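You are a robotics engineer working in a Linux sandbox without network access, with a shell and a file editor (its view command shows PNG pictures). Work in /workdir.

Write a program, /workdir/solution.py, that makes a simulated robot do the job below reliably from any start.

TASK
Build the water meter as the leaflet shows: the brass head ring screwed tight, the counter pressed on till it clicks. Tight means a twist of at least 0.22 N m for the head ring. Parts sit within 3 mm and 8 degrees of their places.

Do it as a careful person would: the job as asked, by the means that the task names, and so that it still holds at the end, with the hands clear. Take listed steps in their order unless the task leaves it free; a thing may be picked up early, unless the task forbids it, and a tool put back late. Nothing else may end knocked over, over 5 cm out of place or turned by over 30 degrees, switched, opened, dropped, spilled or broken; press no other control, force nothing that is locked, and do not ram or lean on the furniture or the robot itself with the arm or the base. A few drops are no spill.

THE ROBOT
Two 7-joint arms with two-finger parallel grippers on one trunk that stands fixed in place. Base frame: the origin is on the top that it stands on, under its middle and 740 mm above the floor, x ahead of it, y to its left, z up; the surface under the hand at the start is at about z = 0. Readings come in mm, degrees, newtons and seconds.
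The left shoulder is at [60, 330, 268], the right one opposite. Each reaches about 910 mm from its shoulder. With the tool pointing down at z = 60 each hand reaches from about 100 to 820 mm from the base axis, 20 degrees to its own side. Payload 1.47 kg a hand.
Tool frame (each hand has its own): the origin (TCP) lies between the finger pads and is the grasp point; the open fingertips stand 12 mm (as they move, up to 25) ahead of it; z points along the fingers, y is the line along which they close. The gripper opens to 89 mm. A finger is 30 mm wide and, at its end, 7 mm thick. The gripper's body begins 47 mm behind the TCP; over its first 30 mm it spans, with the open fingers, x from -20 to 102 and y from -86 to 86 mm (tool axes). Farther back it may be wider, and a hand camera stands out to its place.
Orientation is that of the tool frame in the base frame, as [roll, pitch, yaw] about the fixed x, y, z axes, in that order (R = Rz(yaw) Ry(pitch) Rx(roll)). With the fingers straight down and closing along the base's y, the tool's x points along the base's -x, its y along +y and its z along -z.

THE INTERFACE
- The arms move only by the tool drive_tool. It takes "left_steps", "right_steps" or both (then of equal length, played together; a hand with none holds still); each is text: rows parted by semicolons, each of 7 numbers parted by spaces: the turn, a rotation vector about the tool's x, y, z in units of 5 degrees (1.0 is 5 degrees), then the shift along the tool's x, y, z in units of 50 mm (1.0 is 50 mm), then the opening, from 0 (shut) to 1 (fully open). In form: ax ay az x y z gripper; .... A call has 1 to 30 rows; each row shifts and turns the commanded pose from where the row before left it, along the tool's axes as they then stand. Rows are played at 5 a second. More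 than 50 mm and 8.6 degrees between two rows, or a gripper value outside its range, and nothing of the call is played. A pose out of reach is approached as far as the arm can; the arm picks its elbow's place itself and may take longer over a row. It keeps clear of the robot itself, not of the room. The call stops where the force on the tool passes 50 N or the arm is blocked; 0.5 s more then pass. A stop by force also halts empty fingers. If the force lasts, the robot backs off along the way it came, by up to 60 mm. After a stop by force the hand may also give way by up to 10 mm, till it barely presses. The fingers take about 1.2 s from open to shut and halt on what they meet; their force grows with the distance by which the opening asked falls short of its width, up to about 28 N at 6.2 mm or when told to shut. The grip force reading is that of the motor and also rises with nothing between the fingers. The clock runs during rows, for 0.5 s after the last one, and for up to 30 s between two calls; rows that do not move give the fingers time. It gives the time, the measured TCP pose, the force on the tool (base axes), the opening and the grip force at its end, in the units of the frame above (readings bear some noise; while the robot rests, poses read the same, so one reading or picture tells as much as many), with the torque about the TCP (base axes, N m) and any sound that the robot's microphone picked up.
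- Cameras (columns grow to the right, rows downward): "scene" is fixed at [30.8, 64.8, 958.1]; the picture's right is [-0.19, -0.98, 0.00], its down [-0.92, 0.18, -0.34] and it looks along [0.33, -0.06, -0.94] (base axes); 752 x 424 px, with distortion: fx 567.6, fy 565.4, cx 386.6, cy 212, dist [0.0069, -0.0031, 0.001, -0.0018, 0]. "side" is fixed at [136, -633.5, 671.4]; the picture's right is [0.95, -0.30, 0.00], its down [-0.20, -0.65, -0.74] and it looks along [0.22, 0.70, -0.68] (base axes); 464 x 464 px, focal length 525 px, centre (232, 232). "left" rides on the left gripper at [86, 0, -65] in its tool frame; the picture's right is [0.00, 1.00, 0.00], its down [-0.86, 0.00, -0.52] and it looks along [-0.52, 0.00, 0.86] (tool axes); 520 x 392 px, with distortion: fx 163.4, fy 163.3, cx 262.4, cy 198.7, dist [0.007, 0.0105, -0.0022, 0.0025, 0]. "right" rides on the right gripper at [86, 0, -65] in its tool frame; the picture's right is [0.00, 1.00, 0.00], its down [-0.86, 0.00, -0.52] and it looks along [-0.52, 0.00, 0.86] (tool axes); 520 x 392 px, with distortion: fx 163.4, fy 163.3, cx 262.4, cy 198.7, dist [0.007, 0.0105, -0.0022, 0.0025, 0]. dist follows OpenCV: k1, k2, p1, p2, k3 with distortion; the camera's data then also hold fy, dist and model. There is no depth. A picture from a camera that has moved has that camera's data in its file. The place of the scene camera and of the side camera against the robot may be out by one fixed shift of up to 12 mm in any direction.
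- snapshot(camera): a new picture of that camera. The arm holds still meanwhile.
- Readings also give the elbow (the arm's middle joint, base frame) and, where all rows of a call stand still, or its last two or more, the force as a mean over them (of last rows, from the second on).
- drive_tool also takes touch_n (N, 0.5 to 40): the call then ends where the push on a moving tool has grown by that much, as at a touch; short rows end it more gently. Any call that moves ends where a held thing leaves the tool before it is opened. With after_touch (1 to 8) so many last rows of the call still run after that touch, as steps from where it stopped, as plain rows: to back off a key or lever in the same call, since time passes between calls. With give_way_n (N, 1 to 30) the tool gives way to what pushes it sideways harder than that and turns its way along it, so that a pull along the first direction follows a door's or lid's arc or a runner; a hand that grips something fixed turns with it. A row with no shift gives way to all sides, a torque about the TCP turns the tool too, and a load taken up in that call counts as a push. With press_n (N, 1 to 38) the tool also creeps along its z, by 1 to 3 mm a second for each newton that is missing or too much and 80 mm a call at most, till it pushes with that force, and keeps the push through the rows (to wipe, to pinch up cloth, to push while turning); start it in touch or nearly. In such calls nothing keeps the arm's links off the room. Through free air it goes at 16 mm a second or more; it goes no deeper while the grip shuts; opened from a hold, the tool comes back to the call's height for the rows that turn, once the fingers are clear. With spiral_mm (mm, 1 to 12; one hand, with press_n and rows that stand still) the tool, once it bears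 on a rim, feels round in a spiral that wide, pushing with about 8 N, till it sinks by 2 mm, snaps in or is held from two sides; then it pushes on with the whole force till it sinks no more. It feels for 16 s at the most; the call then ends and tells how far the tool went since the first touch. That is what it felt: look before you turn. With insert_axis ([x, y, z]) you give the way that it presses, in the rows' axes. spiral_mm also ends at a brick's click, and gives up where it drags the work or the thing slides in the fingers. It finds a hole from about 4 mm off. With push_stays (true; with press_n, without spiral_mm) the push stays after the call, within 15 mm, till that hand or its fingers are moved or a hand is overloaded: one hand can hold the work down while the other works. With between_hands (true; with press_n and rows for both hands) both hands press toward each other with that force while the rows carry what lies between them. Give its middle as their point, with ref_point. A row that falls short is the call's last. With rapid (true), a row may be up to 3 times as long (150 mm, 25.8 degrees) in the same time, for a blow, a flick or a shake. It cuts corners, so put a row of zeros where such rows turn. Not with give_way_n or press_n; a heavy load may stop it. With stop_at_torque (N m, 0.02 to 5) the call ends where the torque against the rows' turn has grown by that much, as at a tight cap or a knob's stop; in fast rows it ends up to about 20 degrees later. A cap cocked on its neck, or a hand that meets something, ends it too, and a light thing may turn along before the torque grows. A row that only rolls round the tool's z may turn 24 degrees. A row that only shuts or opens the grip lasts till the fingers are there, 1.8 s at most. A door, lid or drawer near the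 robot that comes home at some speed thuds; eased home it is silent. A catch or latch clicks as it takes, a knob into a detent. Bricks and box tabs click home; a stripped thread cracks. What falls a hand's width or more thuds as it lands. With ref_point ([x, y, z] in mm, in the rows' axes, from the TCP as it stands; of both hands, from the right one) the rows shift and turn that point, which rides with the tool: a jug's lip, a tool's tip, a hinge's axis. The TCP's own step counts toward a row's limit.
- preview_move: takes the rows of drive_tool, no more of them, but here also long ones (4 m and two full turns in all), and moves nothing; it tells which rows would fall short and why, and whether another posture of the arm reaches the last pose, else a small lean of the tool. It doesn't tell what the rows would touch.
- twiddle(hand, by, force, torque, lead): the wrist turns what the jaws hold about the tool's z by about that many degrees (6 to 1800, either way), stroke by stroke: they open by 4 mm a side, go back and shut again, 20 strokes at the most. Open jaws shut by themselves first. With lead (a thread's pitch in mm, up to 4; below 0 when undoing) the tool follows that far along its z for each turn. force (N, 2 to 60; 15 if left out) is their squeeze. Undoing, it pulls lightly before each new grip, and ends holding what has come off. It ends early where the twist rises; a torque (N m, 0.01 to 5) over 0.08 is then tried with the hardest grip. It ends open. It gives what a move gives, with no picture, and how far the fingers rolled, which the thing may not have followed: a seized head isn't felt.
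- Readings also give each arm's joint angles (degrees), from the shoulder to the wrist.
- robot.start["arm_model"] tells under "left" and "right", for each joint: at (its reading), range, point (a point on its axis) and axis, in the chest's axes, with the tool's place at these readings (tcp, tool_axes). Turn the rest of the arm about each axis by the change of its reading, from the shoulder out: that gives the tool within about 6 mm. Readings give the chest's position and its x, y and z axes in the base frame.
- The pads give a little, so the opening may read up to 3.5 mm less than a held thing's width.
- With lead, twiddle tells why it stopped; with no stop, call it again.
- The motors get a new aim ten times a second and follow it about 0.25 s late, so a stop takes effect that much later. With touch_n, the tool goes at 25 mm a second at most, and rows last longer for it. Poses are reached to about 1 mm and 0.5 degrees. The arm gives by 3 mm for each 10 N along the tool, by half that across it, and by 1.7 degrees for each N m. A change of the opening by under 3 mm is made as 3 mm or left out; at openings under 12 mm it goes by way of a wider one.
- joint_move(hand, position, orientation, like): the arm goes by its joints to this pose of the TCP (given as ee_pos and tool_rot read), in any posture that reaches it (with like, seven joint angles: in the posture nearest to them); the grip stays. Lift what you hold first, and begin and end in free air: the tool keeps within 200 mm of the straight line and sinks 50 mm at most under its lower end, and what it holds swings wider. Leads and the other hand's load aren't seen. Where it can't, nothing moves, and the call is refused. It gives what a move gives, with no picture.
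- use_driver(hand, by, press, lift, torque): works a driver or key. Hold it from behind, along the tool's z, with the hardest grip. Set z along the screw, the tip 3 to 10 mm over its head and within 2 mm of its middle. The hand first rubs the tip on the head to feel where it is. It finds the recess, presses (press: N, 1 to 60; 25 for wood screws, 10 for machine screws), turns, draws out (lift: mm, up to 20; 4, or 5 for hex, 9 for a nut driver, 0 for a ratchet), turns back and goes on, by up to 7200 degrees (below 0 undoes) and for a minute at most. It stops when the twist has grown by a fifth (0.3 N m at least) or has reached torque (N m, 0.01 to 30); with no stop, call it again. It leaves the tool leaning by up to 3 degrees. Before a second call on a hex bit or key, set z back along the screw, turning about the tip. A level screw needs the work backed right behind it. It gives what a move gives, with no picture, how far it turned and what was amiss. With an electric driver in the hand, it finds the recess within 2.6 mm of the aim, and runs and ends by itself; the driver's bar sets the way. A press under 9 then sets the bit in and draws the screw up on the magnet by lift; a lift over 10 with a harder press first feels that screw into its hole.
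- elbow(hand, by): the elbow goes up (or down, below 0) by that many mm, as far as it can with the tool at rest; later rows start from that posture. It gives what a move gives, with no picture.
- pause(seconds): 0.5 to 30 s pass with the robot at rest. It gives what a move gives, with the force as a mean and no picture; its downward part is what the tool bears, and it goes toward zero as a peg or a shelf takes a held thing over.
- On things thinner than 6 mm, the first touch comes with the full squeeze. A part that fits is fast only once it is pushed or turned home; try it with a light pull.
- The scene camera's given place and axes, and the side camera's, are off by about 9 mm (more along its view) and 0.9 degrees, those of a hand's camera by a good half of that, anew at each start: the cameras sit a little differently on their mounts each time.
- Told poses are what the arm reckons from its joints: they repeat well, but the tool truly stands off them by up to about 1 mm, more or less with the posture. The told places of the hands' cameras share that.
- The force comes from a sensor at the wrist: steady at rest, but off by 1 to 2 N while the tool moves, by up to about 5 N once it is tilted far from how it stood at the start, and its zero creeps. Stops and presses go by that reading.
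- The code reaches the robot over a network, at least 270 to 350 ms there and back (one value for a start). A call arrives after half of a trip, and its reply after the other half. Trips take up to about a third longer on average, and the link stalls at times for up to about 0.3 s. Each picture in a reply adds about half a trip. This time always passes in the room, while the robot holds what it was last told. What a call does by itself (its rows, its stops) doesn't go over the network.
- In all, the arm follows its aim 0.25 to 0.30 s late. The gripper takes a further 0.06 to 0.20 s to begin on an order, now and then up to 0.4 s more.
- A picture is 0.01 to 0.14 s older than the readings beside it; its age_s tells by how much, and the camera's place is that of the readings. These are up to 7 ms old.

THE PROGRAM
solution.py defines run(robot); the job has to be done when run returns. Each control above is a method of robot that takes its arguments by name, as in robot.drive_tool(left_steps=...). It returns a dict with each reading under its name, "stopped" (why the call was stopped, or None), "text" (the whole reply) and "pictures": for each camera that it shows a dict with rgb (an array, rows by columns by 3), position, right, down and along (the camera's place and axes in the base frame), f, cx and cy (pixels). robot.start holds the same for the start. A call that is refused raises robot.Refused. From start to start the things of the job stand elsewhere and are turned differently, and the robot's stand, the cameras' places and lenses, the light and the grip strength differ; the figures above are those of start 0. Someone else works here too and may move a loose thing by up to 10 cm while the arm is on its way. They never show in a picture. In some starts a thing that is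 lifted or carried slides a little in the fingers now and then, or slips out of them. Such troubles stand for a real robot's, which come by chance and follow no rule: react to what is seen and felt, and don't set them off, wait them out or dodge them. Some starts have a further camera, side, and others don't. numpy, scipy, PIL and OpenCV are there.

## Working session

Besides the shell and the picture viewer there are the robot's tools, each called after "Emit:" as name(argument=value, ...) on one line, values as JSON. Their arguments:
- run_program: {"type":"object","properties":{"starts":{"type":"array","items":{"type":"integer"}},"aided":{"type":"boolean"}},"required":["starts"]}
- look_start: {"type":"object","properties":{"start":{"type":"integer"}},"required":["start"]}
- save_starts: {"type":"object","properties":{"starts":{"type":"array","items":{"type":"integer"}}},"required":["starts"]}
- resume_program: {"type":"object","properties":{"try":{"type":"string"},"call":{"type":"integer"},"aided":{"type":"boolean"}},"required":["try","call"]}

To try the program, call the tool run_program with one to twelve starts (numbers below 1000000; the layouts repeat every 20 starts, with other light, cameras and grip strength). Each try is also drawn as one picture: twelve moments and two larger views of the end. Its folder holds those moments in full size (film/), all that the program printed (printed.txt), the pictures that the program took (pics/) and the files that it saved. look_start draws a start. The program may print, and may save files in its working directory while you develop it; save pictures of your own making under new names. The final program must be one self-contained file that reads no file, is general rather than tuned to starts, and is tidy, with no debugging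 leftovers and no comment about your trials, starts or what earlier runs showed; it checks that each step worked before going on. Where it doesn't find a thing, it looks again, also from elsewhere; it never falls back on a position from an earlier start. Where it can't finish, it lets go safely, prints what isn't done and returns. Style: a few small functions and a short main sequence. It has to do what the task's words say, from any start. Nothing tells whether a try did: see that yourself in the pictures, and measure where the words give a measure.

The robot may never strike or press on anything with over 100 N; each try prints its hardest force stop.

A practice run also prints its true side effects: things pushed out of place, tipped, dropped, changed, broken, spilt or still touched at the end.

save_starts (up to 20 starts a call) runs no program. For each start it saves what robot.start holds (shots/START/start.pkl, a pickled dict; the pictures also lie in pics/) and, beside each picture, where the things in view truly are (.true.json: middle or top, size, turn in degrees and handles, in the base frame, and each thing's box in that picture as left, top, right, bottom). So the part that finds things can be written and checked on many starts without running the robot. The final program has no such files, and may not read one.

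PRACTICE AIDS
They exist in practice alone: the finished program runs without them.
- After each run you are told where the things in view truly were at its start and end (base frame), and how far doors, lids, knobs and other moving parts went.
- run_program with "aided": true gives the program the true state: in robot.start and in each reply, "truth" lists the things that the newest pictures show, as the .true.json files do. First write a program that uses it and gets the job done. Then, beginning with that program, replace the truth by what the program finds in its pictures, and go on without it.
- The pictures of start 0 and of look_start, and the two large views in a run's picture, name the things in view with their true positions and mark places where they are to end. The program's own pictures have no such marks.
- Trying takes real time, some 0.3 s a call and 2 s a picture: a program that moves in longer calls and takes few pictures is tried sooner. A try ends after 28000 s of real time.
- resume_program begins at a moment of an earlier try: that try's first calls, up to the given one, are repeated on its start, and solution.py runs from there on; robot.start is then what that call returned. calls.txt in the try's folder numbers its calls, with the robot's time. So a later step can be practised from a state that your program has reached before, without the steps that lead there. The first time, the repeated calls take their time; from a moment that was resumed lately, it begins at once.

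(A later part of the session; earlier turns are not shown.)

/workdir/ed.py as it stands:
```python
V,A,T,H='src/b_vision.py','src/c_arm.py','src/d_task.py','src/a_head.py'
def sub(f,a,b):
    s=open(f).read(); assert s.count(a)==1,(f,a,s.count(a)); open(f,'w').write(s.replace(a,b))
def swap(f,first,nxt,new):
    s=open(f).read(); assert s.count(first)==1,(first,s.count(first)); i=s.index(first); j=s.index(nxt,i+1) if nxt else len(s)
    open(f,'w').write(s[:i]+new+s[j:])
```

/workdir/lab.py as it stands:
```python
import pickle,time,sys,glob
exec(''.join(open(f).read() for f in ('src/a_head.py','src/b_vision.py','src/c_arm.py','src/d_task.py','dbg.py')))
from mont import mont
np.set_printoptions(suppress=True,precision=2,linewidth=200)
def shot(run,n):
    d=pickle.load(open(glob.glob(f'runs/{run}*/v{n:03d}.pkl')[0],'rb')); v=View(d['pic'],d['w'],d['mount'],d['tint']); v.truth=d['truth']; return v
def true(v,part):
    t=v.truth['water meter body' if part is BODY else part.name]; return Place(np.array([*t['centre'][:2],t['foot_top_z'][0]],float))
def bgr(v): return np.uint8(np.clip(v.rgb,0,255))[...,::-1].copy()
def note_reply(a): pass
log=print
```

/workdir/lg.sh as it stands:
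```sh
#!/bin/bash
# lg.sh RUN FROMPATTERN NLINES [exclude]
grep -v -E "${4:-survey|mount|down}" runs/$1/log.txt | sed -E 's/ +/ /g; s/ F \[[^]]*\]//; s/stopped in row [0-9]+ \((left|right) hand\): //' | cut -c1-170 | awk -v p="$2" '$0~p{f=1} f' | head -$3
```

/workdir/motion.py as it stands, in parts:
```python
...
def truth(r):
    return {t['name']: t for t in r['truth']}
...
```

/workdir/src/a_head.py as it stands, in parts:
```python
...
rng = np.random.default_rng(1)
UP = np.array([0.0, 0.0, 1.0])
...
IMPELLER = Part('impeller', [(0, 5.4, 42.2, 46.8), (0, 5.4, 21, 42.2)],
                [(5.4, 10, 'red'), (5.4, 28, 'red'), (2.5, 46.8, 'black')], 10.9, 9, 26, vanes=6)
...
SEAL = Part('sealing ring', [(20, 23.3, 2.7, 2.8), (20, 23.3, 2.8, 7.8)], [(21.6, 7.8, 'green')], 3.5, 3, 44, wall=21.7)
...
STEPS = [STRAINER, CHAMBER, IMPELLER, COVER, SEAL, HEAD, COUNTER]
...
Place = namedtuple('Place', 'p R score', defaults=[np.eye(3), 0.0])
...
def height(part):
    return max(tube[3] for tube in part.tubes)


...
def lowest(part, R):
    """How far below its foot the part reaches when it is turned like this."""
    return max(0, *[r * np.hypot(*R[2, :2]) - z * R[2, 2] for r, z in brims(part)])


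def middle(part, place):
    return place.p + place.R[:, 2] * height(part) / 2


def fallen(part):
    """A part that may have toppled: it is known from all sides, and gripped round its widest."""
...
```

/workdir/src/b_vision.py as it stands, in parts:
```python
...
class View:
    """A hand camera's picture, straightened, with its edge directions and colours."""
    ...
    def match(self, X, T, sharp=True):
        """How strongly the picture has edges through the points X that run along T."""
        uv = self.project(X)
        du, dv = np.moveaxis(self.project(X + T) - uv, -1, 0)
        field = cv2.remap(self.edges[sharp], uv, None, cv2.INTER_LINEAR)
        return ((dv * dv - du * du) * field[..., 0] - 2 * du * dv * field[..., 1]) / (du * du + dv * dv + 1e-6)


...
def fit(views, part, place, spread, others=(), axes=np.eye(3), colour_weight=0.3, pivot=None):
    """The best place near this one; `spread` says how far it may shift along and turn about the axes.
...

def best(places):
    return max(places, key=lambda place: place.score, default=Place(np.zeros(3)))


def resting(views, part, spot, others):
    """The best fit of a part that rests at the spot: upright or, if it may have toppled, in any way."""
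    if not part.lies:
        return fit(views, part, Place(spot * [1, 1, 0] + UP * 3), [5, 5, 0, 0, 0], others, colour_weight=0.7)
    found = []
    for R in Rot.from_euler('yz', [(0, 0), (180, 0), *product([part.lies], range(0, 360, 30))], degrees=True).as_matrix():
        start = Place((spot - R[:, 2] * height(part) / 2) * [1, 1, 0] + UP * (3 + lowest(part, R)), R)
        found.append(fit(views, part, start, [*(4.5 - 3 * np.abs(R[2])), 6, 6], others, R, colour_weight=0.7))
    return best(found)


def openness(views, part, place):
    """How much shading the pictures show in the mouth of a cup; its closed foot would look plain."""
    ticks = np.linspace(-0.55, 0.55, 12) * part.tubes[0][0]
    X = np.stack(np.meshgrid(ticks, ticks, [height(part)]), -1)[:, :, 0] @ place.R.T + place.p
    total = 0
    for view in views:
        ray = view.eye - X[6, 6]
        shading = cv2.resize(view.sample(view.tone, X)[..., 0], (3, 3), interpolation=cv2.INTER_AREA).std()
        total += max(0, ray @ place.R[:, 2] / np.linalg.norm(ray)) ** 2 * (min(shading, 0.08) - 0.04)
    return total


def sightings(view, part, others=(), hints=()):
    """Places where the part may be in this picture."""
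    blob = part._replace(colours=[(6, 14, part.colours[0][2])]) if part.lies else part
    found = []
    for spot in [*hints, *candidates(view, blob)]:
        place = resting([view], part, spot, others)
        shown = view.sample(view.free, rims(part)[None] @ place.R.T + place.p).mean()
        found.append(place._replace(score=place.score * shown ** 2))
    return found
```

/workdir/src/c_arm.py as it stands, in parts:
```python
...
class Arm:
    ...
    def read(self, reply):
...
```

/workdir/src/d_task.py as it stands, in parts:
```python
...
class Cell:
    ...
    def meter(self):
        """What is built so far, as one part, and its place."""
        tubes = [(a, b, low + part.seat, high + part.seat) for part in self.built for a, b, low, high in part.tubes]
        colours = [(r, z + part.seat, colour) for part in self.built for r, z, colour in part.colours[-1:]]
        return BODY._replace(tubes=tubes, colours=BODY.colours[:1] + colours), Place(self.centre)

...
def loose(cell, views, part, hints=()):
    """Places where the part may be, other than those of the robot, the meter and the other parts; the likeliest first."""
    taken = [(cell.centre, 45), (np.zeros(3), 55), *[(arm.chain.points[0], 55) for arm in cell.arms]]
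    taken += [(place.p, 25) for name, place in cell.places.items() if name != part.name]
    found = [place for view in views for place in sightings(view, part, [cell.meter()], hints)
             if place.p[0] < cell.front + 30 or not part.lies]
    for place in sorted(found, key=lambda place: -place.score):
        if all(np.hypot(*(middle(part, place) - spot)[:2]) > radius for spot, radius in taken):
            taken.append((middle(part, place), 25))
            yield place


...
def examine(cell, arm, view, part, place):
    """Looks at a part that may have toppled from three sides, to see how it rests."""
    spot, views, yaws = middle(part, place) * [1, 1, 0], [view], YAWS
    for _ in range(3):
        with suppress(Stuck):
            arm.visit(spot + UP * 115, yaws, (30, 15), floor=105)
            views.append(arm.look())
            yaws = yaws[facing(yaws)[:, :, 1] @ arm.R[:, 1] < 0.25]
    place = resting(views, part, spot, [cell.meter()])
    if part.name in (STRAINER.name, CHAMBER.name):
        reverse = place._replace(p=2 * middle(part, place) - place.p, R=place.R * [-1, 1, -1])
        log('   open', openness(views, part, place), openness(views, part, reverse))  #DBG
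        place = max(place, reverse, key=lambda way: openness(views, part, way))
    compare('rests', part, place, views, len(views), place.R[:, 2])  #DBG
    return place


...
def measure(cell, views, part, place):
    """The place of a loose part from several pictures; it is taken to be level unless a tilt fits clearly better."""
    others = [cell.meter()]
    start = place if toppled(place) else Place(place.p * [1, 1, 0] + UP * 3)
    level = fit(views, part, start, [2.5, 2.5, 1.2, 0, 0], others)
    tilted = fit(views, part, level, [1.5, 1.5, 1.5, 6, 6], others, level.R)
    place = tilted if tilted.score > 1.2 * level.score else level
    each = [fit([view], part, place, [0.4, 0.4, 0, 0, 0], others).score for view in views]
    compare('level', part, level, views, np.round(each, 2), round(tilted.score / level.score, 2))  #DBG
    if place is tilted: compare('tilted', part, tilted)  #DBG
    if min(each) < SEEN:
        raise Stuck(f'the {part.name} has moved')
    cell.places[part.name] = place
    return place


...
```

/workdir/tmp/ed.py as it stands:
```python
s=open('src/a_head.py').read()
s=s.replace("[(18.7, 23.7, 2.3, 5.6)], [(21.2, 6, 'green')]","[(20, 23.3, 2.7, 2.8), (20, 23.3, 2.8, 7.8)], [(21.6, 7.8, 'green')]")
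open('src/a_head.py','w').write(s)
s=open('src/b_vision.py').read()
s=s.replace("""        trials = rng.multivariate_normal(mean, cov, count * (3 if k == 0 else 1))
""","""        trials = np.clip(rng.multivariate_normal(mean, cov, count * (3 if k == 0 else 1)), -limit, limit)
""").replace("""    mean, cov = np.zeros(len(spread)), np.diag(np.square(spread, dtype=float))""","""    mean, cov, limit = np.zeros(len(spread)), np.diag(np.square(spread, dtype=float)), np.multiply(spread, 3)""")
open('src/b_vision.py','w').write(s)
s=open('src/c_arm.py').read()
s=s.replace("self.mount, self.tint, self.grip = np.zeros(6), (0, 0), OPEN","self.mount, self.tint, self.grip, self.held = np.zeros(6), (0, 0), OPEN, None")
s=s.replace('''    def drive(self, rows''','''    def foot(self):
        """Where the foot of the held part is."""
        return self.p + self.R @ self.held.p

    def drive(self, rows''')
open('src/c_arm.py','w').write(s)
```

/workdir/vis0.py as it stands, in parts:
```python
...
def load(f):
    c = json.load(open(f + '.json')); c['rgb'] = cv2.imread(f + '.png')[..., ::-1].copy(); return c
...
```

```bash
cd /workdir && ./lg.sh 073_start11 "889.0 left" 40 "survey|mount|down|posture"; echo; grep -h -E "^v[0-9]+ (same|slid)" runs/05[6-9]*/log.txt runs/07[23]*/log.txt | sed -E 's/ +/ /g' | awk '{k=$2; if(k=="same"){s=$0; getline; split(s,a," q "); split($0,b," q "); if (b[2]+0>1.25*(a[2]+0)) print s " || " b[2]}}' | sed -E 's/p \[[^]]*\] //g' | cut -c1-140
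```

```text
 * 889.0 left [212.4 237.7 117.1] w 0.0 'the held thing left the tool
 * 896.7 left [214.1 258.3 29.6] w 0.0 "touch
 * 899.2 left [213.7 258.3 29.6] w 0.0 "touch
 true release ([153.0, 161.0, 10.0], [-11.0, 32.0], 103) tcp [213.7 258.3 29.7] w 0.0 22.4
v038 find impeller q 0.99 p [137.4 145.6 19.3] t 101 err [0.4 1.1 4.7] tt 103
v041 rests impeller q 0.60 p [137.4 143.5 16.4] t 99 err [ 0.2 -0.6 2.8] tt 103 4 [ 0.67 0.72 -0.16]
v042 find impeller q 1.08 p [139.4 140. 23.5] t 106 err [ 1.2 -3.9 7.2] tt 103
v045 rests impeller q 0.64 p [134.8 144.2 12.1] t 93 err [-0.9 -1.1 0.7] tt 103 4 [ 0.74 0.67 -0.06]
v051 find impeller q 0.99 p [134.4 142.3 20.5] t 100 err [-1.9 -2.8 6.5] tt 103
v054 rests impeller q 0.61 p [135.6 142.8 14.3] t 96 err [-1.2 -1.6 1.8] tt 103 4 [ 0.7 0.71 -0.11]
v055 find impeller q 1.00 p [133.8 141.8 21.1] t 100 err [-2.6 -3.3 6.9] tt 103
v058 rests impeller q 0.63 p [132.3 146.3 6.5] t 86 err [-2.6 0. -1.9] tt 103 4 [0.77 0.63 0.07]
v059 find impeller q 1.02 p [134.4 149.1 44.6] t 168 err [-16.3 -7.5 11.7] tt 103
v062 rests impeller q 0.59 p [130.4 144.9 10.2] t 91 err [-3.7 -2.4 -0.2] tt 103 4 [ 0.81 0.59 -0.01]
v063 find impeller q 0.57 p [134.7 138.4 12.2] t 86 err [-11.5 -0.2 3.6] tt 103
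v065 find impeller q 0.42 p [ -60.2 -675.2 5.1] t 76 err [-213.3 -813.5 0.8] tt 103
STUCK the impeller is not to be found
== mark build impeller 1244.9
v066 seated impeller q 0.01 p [287.4 7. 21.5] t 0 err [ 134.4 -154. 34.9] tt 103
v067 find impeller q 0.98 p [136.9 144.2 3.2] t 77 err [ 0.3 -1. -1.6] tt 103
v070 rests impeller q 0.57 p [135.8 143.9 9. ] t 89 err [-0.4 -0.9 -0.5] tt 103 4 [0.72 0.7 0.02]
v071 find impeller q 1.03 p [139.1 140.4 23.7] t 105 err [ 1. -3.6 7.5] tt 103
v074 rests impeller q 0.63 p [134.3 146.7 5.4] t 85 err [-0.6 0.2 -2.5] tt 103 4 [0.78 0.62 0.09]
v078 find impeller q 0.60 p [136.3 147.4 23. ] t 101 err [-9. 8.1 8.7] tt 103
v080 find impeller q 1.10 p [136.2 145.4 10.8] t 86 err [ 1.3 -0.8 2.3] tt 103
v083 rests impeller q 0.62 p [135.1 145.7 9.3] t 90 err [-0.1 -0.1 -0.6] tt 103 4 [0.76 0.65 0.01]
v083 find impeller q 0.55 p [ -51.3 -150.9 9.5] t 80 err [-196.7 -290.2 3.6] tt 103
v084 find impeller q 1.05 p [131.8 140. 28.6] t 104 err [-5.2 -4.9 13. ] tt 103
v087 rests impeller q 0.69 p [135.5 142.4 15.4] t 98 err [-1.5 -1.8 2.4] tt 103 4 [ 0.68 0.72 -0.13]
v088 find impeller q 0.46 p [130.4 132.5 21.1] t 102 err [-11. -8.8 6.1] tt 103
v091 find impeller q 0.46 p [ -50.4 -460.6 24.3] t 105 err [-205.9 -644.1 8.2] tt 103
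v091 find impeller q 0.43 p [ -64. -411.8 -2.6] t 73 err [-213.1 -550.8 -5.8] tt 103
v091 find impeller q 0.43 p [ -51.6 -414.9 22. ] t 100 err [-206. -598.9 8. ] tt 103
STUCK the impeller is not to be found
== mark build impeller 1630.6
v092 seated impeller q 0.01 p [286.6 10.1 28. ] t 0 err [ 133.6 -150.9 41.4] tt 103
v093 find impeller q 1.04 p [133.7 144. 15.4] t 97 err [-2.1 -1.4 2.5] tt 103
v096 rests impeller q 0.60 p [135.5 142.6 14.9] t 97 err [-1.2 -1.9 2.1] tt 103 4 [ 0.7 0.7 -0.12]
v097 find impeller q 1.08 p [130.2 148.8 50.3] t 167 err [-18.7 -8.9 17.5] tt 103
v100 rests impeller q 0.51 p [128.8 142.1 12.7] t 91 err [-4.9 -5.8 2.4] tt 103 4 [ 0.83 0.56 -0.01]

v035 same head ring q 2.57 t 0 err [-1.4 -0.7 1.6] tt 0 || 3.23 t 1 err [-1. -1.6 0.5] tt 0
v005 same strainer q 1.33 t 0 err [ 0.3 -0.4 1.5] tt 0 || 1.74 t 0 err [-1.4 1. -0.8] tt 0
v023 same chamber c q 0.96 t 0 err [-0.2 1.2 -0.1] tt 1 || 1.45 t 8 err [-1.2 0.2 0.4] tt 1
v024 same chamber c q 1.15 t 1 err [-0.1 -0.1 -0.7] tt 8 || 1.44 t 19 err [1.7 0.2 4.3] tt 8
v030 same sealing r q 1.77 t 0 err [ 0.3 -3.1 -2.8] tt 9 || 2.22 t 6 err [-0.5 -0.9 0.9] tt 9
v029 same sealing r q 1.76 t 0 err [ 0.8 -0.8 -3.6] tt 13 || 2.21 t 7 err [-0.5 0.9 1.3] tt 13
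v049 same counter q 0.95 t 0 err [ 1.1 -0.3 6.8] tt 0 || 2.25 t 0 err [-2. -1.2 0.6] tt 0
v023 same chamber c q 1.10 t 0 err [-0.1 -0.4 -0.1] tt 0 || 1.47 t 15 err [-0.3 0.6 0.7] tt 0
v024 same chamber c q 0.84 t 0 err [-0. -0.8 1.2] tt 15 || 1.06 t 18 err [ 2.6 -1.1 9.2] tt 15
v045 same chamber c q 1.23 t 1 err [ 1.7 -0.6 0.8] tt 0 || 1.66 t 14 err [0. 0.2 0.7] tt 0
v046 same chamber c q 1.12 t 1 err [ 0.4 -0.8 0.9] tt 14 || 1.42 t 15 err [ 2. -1.5 6.8] tt 14
v041 same sealing r q 1.29 t 0 err [-1.7 -0.6 -1.6] tt 10 || 1.67 t 5 err [-1. 0.4 1.8] tt 10
v062 same counter q 1.48 t 1 err [-0.8 0.8 3.1] tt 2 || 2.11 t 1 err [-2.1 -0.4 0.5] tt 2
v029 same chamber c q 1.12 t 0 err [ 2.2 -0.8 -0.1] tt 0 || 1.71 t 16 err [0.8 0.1 0.7] tt 0
v045 same head ring q 0.91 t 0 err [ 0.1 -0.1 3.2] tt 0 || 1.95 t 0 err [ 1.1 -1.5 -0.4] tt 0
v017 same impeller q 0.85 t 1 err [0.8 1. 4.1] tt 0 || 1.18 t 10 err [2.1 1.6 1.8] tt 0
v019 same impeller q 0.72 t 1 err [ 9.6 4.2 -3.6] tt 31 || 1.06 t 20 err [ 6.7 2.8 -5.8] tt 31
v021 same impeller q 0.80 t 1 err [12.3 5.8 -5.5] tt 19 || 1.01 t 6 err [10.6 5.1 -5.3] tt 19
v039 same chamber c q 1.15 t 0 err [ 0.3 -1.6 -0.2] tt 1 || 1.58 t 15 err [ 0.1 -0.6 0.9] tt 1
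v046 same sealing r q 0.96 t 0 err [-0.4 0.1 5.3] tt 15 || 1.75 t 5 err [-1.8 -1.1 -6.1] tt 15
```

```bash
cd /workdir && python - <<'E'
import cv2,glob,numpy as np
rows=[]
for g in ('runs/073_start11/o041_rests*','runs/073_start101/o022_rests*'):
    rows.append(np.hstack([cv2.resize(cv2.imread(x)[45:225,45:225],(300,300),interpolation=cv2.INTER_CUBIC) for x in sorted(glob.glob(g))]))
cv2.imwrite('tmp/a.png',np.vstack(rows))
E
```

```text
(no output)
```

View /workdir/tmp/a.png

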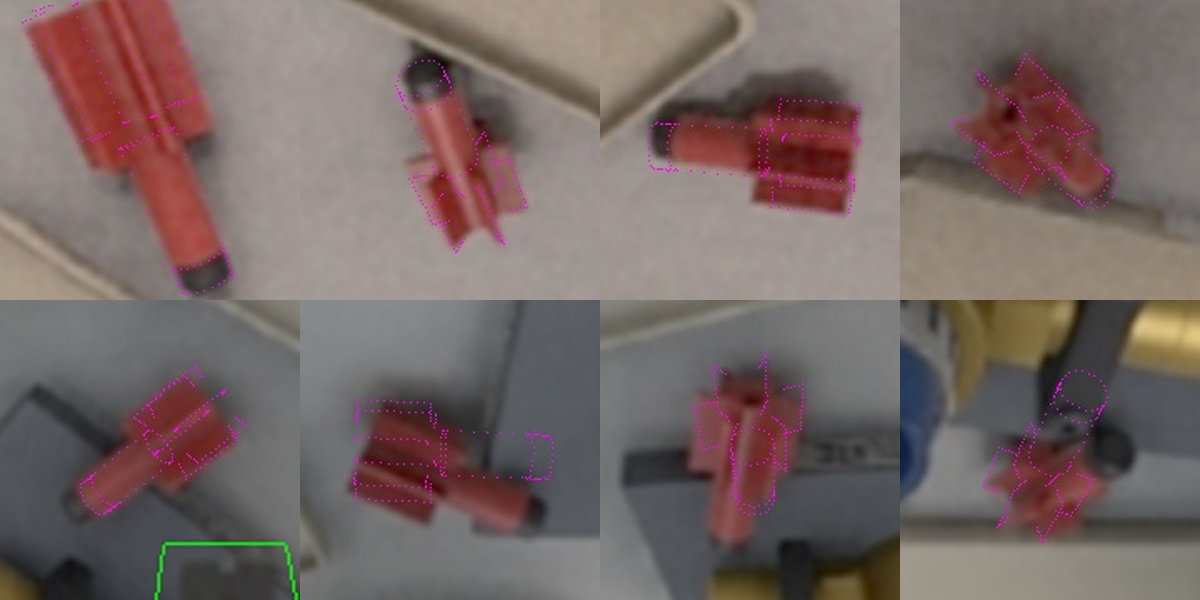

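```bash
cd /workdir && cat > uk.py <<'E'
exec(open('lab.py').read())
import re
def starts(views, part, spot, others, tilts):
    found = []
    for R in Rot.from_euler('yz', [(0, 0), (180, 0), *product(tilts, range(0, 360, 30))], degrees=True).as_matrix():
        start = Place((spot - R[:, 2] * height(part) / 2) * [1, 1, 0] + UP * (3 + lowest(part, R)), R)
        found.append(fit(views, part, start, [*(4.5 - 3 * np.abs(R[2])), 6, 6], others, R, colour_weight=0.7))
    return sorted(found,key=lambda p:-p.score)
def refine(views,part,found,n,rounds,spread):
    out=[]
    for pl in found[:n]:
        for _ in range(rounds):
            pl=best([pl,fit(views,part,pl,spread,[],pl.R,colour_weight=0.7)])
        out.append(pl)
    return best(out)
part=fallen(IMPELLER)
for run,ns in (('073_start11',(34,41,45,54,58,62,70,100)),('073_start101',(22,26,30,37,41,45,66)),('071_start16',(66,70,79)),('071_start9',(53,57))):
    for n in ns:
        vs=[shot(run,k) for k in range(n-3,n+1)]; t=vs[-1].truth['impeller']
        spot=np.array(t['centre'])*[1,1,0]+rng.normal(0,4,3)*[1,1,0]
        F=starts(vs,part,spot,[],[90]); s=''
        for pl in (F[0],refine(vs,part,F,1,2,[2,2,2,7,7]),refine(vs,part,F,3,3,[2,2,2,7,7]),refine(vs,part,F,3,3,[3,3,3,10,10])):
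            s+=f" | {pl.score:.2f} e{np.linalg.norm(middle(part,pl)-t['centre']):.1f} t{np.degrees(np.arccos(pl.R[2,2]))-t['tilt']:.0f}"
        print(run,n,s)
E
time python uk.py
```

```text
073_start11 34  | 0.82 e1.7 t0 | 0.93 e1.1 t-1 | 0.93 e1.1 t-1 | 0.93 e1.1 t-1
073_start11 41  | 0.60 e2.3 t-6 | 0.95 e2.0 t0 | 0.96 e2.0 t0 | 0.96 e2.0 t0
073_start11 45  | 0.64 e2.2 t-17 | 0.96 e1.5 t0 | 0.96 e1.5 t0 | 0.96 e1.5 t0
073_start11 54  | 0.60 e2.5 t-7 | 0.92 e1.6 t0 | 0.92 e1.6 t0 | 0.92 e1.6 t0
073_start11 58  | 0.64 e4.3 t-21 | 0.93 e1.8 t0 | 0.94 e1.8 t0 | 0.94 e1.8 t0
073_start11 62  | 0.67 e0.6 t-11 | 0.81 e1.5 t-5 | 0.91 e1.1 t-1 | 0.91 e1.1 t-1
073_start11 70  | 0.59 e1.9 t-17 | 1.00 e1.6 t0 | 0.99 e1.6 t0 | 1.00 e1.6 t0
073_start11 100  | 0.65 e0.5 t-10 | 0.87 e1.3 t-0 | 0.94 e0.9 t-1 | 0.94 e1.1 t-0
073_start101 22  | 0.59 e6.0 t21 | 0.63 e5.8 t27 | 0.90 e2.1 t1 | 0.91 e2.1 t1
073_start101 26  | 0.52 e1.4 t16 | 0.74 e2.6 t2 | 0.73 e2.5 t2 | 0.74 e2.5 t2
073_start101 30  | 0.58 e10.5 t34 | 0.60 e10.7 t33 | 0.94 e2.2 t-0 | 0.94 e2.2 t-0
073_start101 37  | 0.57 e1.4 t13 | 0.82 e3.5 t4 | 0.82 e3.5 t4 | 0.82 e3.5 t4
073_start101 41  | 0.58 e0.9 t11 | 0.83 e2.2 t-0 | 0.83 e2.2 t-0 | 0.83 e2.2 t-0
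073_start101 45  | 0.66 e1.4 t10 | 0.88 e2.0 t-1 | 0.89 e2.0 t-1 | 0.89 e2.0 t-1
073_start101 66  | 0.53 e11.5 t32 | 0.55 e11.6 t34 | 0.77 e2.2 t-0 | 0.77 e2.4 t0
071_start16 66  | 0.96 e1.1 t-1 | 1.02 e1.0 t-1 | 1.04 e1.0 t-1 | 1.02 e1.0 t-1
071_start16 70  | 0.91 e0.9 t-1 | 0.98 e0.9 t-1 | 0.98 e0.9 t-1 | 0.98 e0.8 t-1
071_start16 79  | 0.89 e1.5 t-1 | 0.96 e1.0 t-1 | 0.97 e1.0 t-1 | 0.97 e1.0 t-1
071_start9 53  | 1.00 e0.9 t-1 | 1.06 e0.5 t-1 | 1.06 e0.5 t-1 | 1.06 e0.6 t-1
071_start9 57  | 0.93 e1.4 t1 | 1.04 e0.9 t-1 | 1.12 e0.9 t-1 | 1.11 e0.9 t-1
real	2m17.606s
user	2m17.069s
sys	0m1.243s
```

```bash
cd /workdir && cat > e1.py <<'E'
from ed import *
swap(V,'def resting(','def openness(','''def restings(views, part, spot, others):
    """Fits of a part that rests at the spot, the best first: upright or, if it may have toppled, in any way."""
    if not part.lies:
        return [fit(views, part, Place(spot * [1, 1, 0] + UP * 3), [5, 5, 0, 0, 0], others, colour_weight=0.7)]
    found = []
    for R in Rot.from_euler('yz', [(0, 0), (180, 0), *product([part.lies], range(0, 360, 30))], degrees=True).as_matrix():
        start = Place((spot - R[:, 2] * height(part) / 2) * [1, 1, 0] + UP * (3 + lowest(part, R)), R)
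        found.append(fit(views, part, start, [*(4.5 - 3 * np.abs(R[2])), 6, 6], others, R, colour_weight=0.7))
    return ranked(found)


def refined(views, part, place, others):
    """Follows the fit to where the part lies, also if it leans on something."""
    for _ in range(3):
        place = best([place, fit(views, part, place, [2, 2, 2, 7, 7], others, place.R, colour_weight=0.7)])
    return place


''')
sub(V,'''def best(places):
    return max(''','''def ranked(places):
    return sorted(places, key=lambda place: -place.score)


def best(places):
    return max(''')
sub(V,"place = resting([view], part, spot, others)","place = restings([view], part, spot, others)[0]")
sub(T,"    place = resting(views, part, spot, [cell.meter()])\n","    others = [cell.meter()]\n    place = best([refined(views, part, start, others) for start in restings(views, part, spot, others)[:3]])\n")
sub(T,"for place in sorted(found, key=lambda place: -place.score):","for place in ranked(found):")
E
python e1.py && cat > uk.py <<'E'
exec(open('lab.py').read())
import re
P={p.name[:9]:p for p in STEPS}
for run in sys.argv[1:]:
    s=''
    for m in re.finditer(r'v(\d+) rests +(.{9}) +q ([\d.]+) p \[(.*?)\].* (\d) \[(.*?)\]',open(f'runs/{run}/log.txt').read()):
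        n,part,k=int(m[1]),fallen(P[m[2].strip()]),int(m[5]); p=np.array(m[4].split(),float); a=np.array(m[6].split(),float)
        vs=[shot(run,i) for i in range(n-k+1,n+1)]; spot=(p+a*height(part)/2)*[1,1,0]
        pl=best([refined(vs,part,st,[]) for st in restings(vs,part,spot,[])[:3]]); t=vs[-1].truth.get(part.name)
        s+=f"{part.name[-7:]} {m[3]}->{pl.score:.2f}"+(f" e{np.linalg.norm(middle(part,pl)-t['centre']):.0f} t{np.degrees(np.arccos(pl.R[2,2])):.0f}/{t['tilt']}" if t else '')+' | '
    print(run,s)
E
(python uk.py 070_start0 070_start6 070_start13 > tmp/o1.txt & python uk.py 071_start16 > tmp/o2.txt; wait); cat tmp/o1.txt tmp/o2.txt; grep -h "left the tool" runs/05[6-9]*/log.txt runs/06*/log.txt runs/07*/log.txt | grep -o " w [0-9.]*" | sort | uniq -c | tr '\n' ' '
```

```text
     11  w 0.0       1  w 14.5       1  w 14.8       1  w 2.1       1  w 21.6       1  w 3.0       1  w 32.0       1  w 8.0 Traceback (most recent call last):
  File "/workdir/uk.py", line 7, in <module>
    n,part,k=int(m[1]),fallen(P[m[2].strip()]),int(m[5]); p=np.array(m[4].split(),float); a=np.array(m[6].split(),float)
                              ~^^^^^^^^^^^^^^
KeyError: 'strainer'
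Traceback (most recent call last):
  File "/workdir/uk.py", line 7, in <module>
    n,part,k=int(m[1]),fallen(P[m[2].strip()]),int(m[5]); p=np.array(m[4].split(),float); a=np.array(m[6].split(),float)
                              ~^^^^^^^^^^^^^^
KeyError: 'strainer'
```

```bash
cd /workdir && sed -i 's/P={p.name\[:9\]:p/P={p.name[:9].strip():p/' uk.py && (python uk.py 070_start0 070_start6 070_start13 > tmp/o1.txt & python uk.py 071_start16 > tmp/o2.txt; wait); cat tmp/o1.txt tmp/o2.txt; grep -B1 -A2 "left the tool" runs/05[6-9]*/log.txt runs/06*/log.txt runs/07*/log.txt | grep -A1 -B1 -E " w ([1-9])[0-9.]* .*left the tool" | sed -E 's/ +/ /g; s/ F \[[^]]*\]//' | cut -c1-150
```

```text
070_start0 r cover 0.41->0.60 e473 t145/0 | r cover 0.47->0.35 e334 t125/0 |  basket 0.52->0.54 e539 t17/0 | counter 0.25->0.22 e238 t78/0 | 
070_start6  basket 0.51->0.76 e551 t129/0 | ad ring 0.36->0.60 e201 t149/0 | ad ring 0.33->0.57 e198 t153/0 | 
070_start13 r cover 1.24->1.26 e336 t90/0 | r cover 0.47->0.48 e145 t45/0 | ad ring 0.33->0.45 e264 t152/0 | ad ring 0.39->0.58 e302 t135/0 | counter 0.53->0.59 e395 t84/0 | 
071_start16  basket 1.20->1.22 e2 t91/90 |  basket 1.47->1.47 e1 t1/180 |  basket 1.17->1.17 e2 t90/90 |  basket 1.21->1.21 e1 t2/0 | chamber 1.60->1.60 e1 t89/90 | chamber 1.82->1.82 e1 t1/180 | chamber 1.60->1.61 e1 t89/91 | chamber 1.64->1.64 e1 t1/0 | mpeller 0.65->1.02 e1 t89/90 | mpeller 0.59->0.98 e1 t89/90 | mpeller 0.57->0.96 e1 t89/90 | r cover 0.99->0.98 e2 t115/118 | r cover 0.99->1.10 e2 t116/118 | r cover 1.66->1.66 e1 t1/0 | ad ring 1.54->1.56 e1 t92/90 | ad ring 1.49->1.48 e0 t179/180 | ad ring 1.61->1.62 e1 t91/90 | ad ring 1.93->1.93 e1 t0/0 | counter 1.20->1.20 e1 t90/90 | counter 1.85->1.85 e1 t179/180 | counter 1.31->1.31 e1 t90/90 | counter 2.01->2.02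 e1 t1/0 | 
runs/059_start11/log.txt-== mark grip counter 644.4
runs/059_start11/log.txt: * 653.8 right [ 365.2 -174.7 134.6] w 14.8 'stopped (right hand): the held thing left the tool
runs/059_start11/log.txt-STUCK the counter slipped out
--
runs/061_start25/log.txt-== mark grip head ring 514.0
runs/061_start25/log.txt: * 520.6 right [ 241.7 -223.4 116.9] w 32.0 'stopped in row 9 (right hand): the held thing left the tool
runs/061_start25/log.txt-STUCK the head ring slipped out
--
runs/069_start9/log.txt- posture [ 20. 6. -15. -1. -10. 2. 12.] 1.0
runs/069_start9/log.txt: * 1467.9 right [ 287.5 -333. 125. ] w 8.0 'stopped (right hand): the held thing left the tool
runs/069_start9/log.txt- * 1478.9 right [ 254.1 -354.6 35.3] w 0.0 "stopped in row 20 (right hand): touch
--
runs/071_start9/log.txt- posture [-16. -4. 17. -1. -4. 2. 5.] 0.0
runs/071_start9/log.txt: * 211.6 left [103.7 110.7 104.9] w 3.0 'stopped in row 3 (left hand): the held thing left the tool
runs/071_start9/log.txt- posture [-14. -6. 15. -1. -8. 5. 9.] 1.0
--
runs/073_start106/log.txt- posture [ 21. -4. -24. -1. 8. 1. -8.] 1.0
runs/073_start106/log.txt: * 190.5 left [337.5 136.9 145.2] w 14.5 'stopped in row 8 (left hand): the held thing left the tool
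runs/073_start106/log.txt- posture [-8. 1. 6. 1. -2. -1. 12.] 21.0
--
runs/073_start25/log.txt- posture [ -9. 7. 4. -1. 7. 2. -11.] 1.0
runs/073_start25/log.txt: * 126.7 left [-19.3 112.4 152.1] w 2.1 'stopped in row 5 (left hand): the held thing left the tool
runs/073_start25/log.txt- posture [ 23. 0. -20. 0. -5. -1. 7.] 1.0
--
runs/073_start25/log.txt-== mark grip head ring 899.0
runs/073_start25/log.txt: * 904.9 right [ 241.3 -224.2 81.7] w 21.6 'stopped in row 5 (right hand): the held thing left the tool
runs/073_start25/log.txt-STUCK the head ring slipped out
```

```bash
cd /workdir && cat > uk.py <<'E'
exec(open('lab.py').read())
import re,collections
P={p.name[:9].strip():p for p in STEPS}
res=collections.defaultdict(list); tts=collections.defaultdict(list)
for d in sorted(glob.glob('runs/05[89]*')+glob.glob('runs/07[23]*')):
    run=d[5:]; prev=''
    for l in open(d+'/log.txt'):
        m=re.match(r'v(\d+) same +(.{9}) +q ([\d.]+) p \[(.*?)\] t \d+ err \[(.*?)\] tt (\d+)',l)
        if 'mark grip' in l: prev='grip'
        if not m or prev!='grip': continue
        prev=''; part=P[m[2].strip()]; tts[part.name].append(int(m[6]))
        if part is SEAL or int(m[6])>2: continue
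        v=shot(run+'/../'+run,int(m[1])) if 0 else None
        dd=pickle.load(open(f'{d}/v{int(m[1]):03d}.pkl','rb')); v=View(dd['pic'],dd['w'],dd['mount'],dd['tint']); t=dd['truth'][part.name]
        tp=np.array(t['centre'],float)-UP*height(part)/2
        for dz in (0,5):
            st=Place(tp+UP*dz+rng.normal(0,.6,3))
            same=fit([v],part,st,[.7,.7,0,0,0]); a=fit([v],part,st,[.7,.7,4,0,0]); b=fit([v],part,st,[3,.4,4,0,0],axes=v.tool)
            for k,pl in (('same',same),('vert',a),('v1.15',a if a.score>1.15*same.score else same),('gen1.3',b if b.score>1.3*same.score else same)):
                res[part.name,dz,k].append((np.hypot(*(pl.p-tp)[:2]),abs(pl.p-tp)[2],pl.score))
for n,v in tts.items(): print(n,'tilts',sorted(v)[::-1][:8],len(v))
for part in STEPS:
    for dz in (0,5):
        if part is SEAL: continue
        print(part.name[-8:],dz,*[f"| {k} xy {np.mean(r:=np.array(res[part.name,dz,k]),0)[0]:.1f}/{r[:,0].max():.1f} z {r[:,1].mean():.1f}/{r[:,1].max():.1f} q{r[:,2].min():.2f}" for k in ('same','vert','v1.15','gen1.3')])
E
time python uk.py; grep -h "true release" runs/07[23]*/log.txt | grep -E " w [0-5]\." | sed -E 's/.* w //' | sort | tr '\n' ';'
```

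```text
strainer basket tilts [2, 1, 0, 0, 0, 0, 0, 0] 28
measuring chamber tilts [1, 1, 1, 0, 0, 0, 0, 0] 28
impeller tilts [1, 1, 1, 1, 1, 1, 1, 1] 26
chamber cover tilts [5, 1, 1, 1, 1, 1, 1, 1] 25
sealing ring tilts [15, 13, 10, 9, 9, 7, 6, 5] 27
head ring tilts [1, 0, 0, 0, 0, 0, 0, 0] 25
counter tilts [2, 0, 0, 0, 0, 0, 0, 0] 24
r basket 0 | same xy 0.7/1.6 z 0.4/0.9 q1.39 | vert xy 0.9/1.9 z 0.7/1.9 q1.48 | v1.15 xy 0.8/1.9 z 0.5/1.9 q1.43 | gen1.3 xy 0.7/1.6 z 0.4/0.9 q1.39
r basket 5 | same xy 2.5/3.6 z 4.9/6.0 q0.58 | vert xy 0.9/1.8 z 0.7/1.9 q1.54 | v1.15 xy 0.9/1.8 z 0.7/1.9 q1.54 | gen1.3 xy 1.0/3.6 z 0.8/3.8 q1.55
 chamber 0 | same xy 1.2/3.0 z 0.5/1.5 q1.10 | vert xy 0.8/1.8 z 0.6/1.6 q1.26 | v1.15 xy 1.0/2.2 z 0.5/1.6 q1.18 | gen1.3 xy 1.1/3.0 z 0.5/1.5 q1.18
 chamber 5 | same xy 2.2/3.6 z 5.0/6.9 q0.60 | vert xy 0.8/1.7 z 0.6/1.7 q1.32 | v1.15 xy 0.8/1.7 z 0.6/1.7 q1.32 | gen1.3 xy 0.8/1.5 z 0.7/4.6 q1.32
impeller 0 | same xy 0.8/1.7 z 0.5/1.5 q0.89 | vert xy 1.1/2.5 z 0.9/4.1 q0.90 | v1.15 xy 0.8/1.7 z 0.5/1.5 q0.89 | gen1.3 xy 0.8/1.7 z 0.5/1.5 q0.89
impeller 5 | same xy 1.8/3.0 z 5.1/6.3 q0.62 | vert xy 1.2/2.7 z 1.6/14.3 q0.92 | v1.15 xy 1.2/2.7 z 1.3/4.6 q0.91 | gen1.3 xy 1.3/2.8 z 1.4/4.6 q0.91
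er cover 0 | same xy 1.0/2.3 z 0.6/1.5 q0.91 | vert xy 0.7/1.5 z 0.6/1.7 q1.07 | v1.15 xy 0.8/1.7 z 0.6/1.7 q0.98 | gen1.3 xy 0.9/2.2 z 0.6/1.6 q0.98
er cover 5 | same xy 2.8/4.0 z 4.9/6.0 q0.28 | vert xy 0.6/1.6 z 0.5/1.9 q1.25 | v1.15 xy 0.6/1.6 z 0.5/1.9 q1.25 | gen1.3 xy 0.6/1.9 z 0.6/1.7 q1.22
ead ring 0 | same xy 1.5/2.5 z 0.5/1.7 q1.02 | vert xy 1.3/2.1 z 0.3/1.1 q1.94 | v1.15 xy 1.4/2.5 z 0.5/1.2 q1.94 | gen1.3 xy 1.5/2.8 z 0.5/1.2 q1.83
ead ring 5 | same xy 1.9/3.3 z 4.8/6.0 q0.65 | vert xy 1.3/2.1 z 0.3/1.4 q1.94 | v1.15 xy 1.3/2.1 z 0.3/1.4 q1.94 | gen1.3 xy 1.4/2.8 z 0.5/4.5 q1.71
counter 0 | same xy 1.6/2.5 z 0.5/1.6 q0.78 | vert xy 1.4/2.2 z 1.0/2.3 q1.50 | v1.15 xy 1.4/2.3 z 0.9/2.3 q1.50 | gen1.3 xy 1.5/2.5 z 0.8/2.4 q1.50
counter 5 | same xy 2.1/3.6 z 5.1/6.2 q0.68 | vert xy 1.4/2.5 z 1.0/2.4 q1.47 | v1.15 xy 1.4/2.5 z 1.0/2.4 q1.47 | gen1.3 xy 1.6/3.2 z 1.1/5.3 q0.91
0.0 22.4;3.4 25.3;3.5 24.1;3.6 25.1;3.6 25.4;3.6 25.6;3.7 24.1;3.7 24.4;3.9 25.6;4.0 22.5;4.0 25.6;4.1 25.9;
real	0m53.274s
user	0m52.441s
sys	0m2.433s
```

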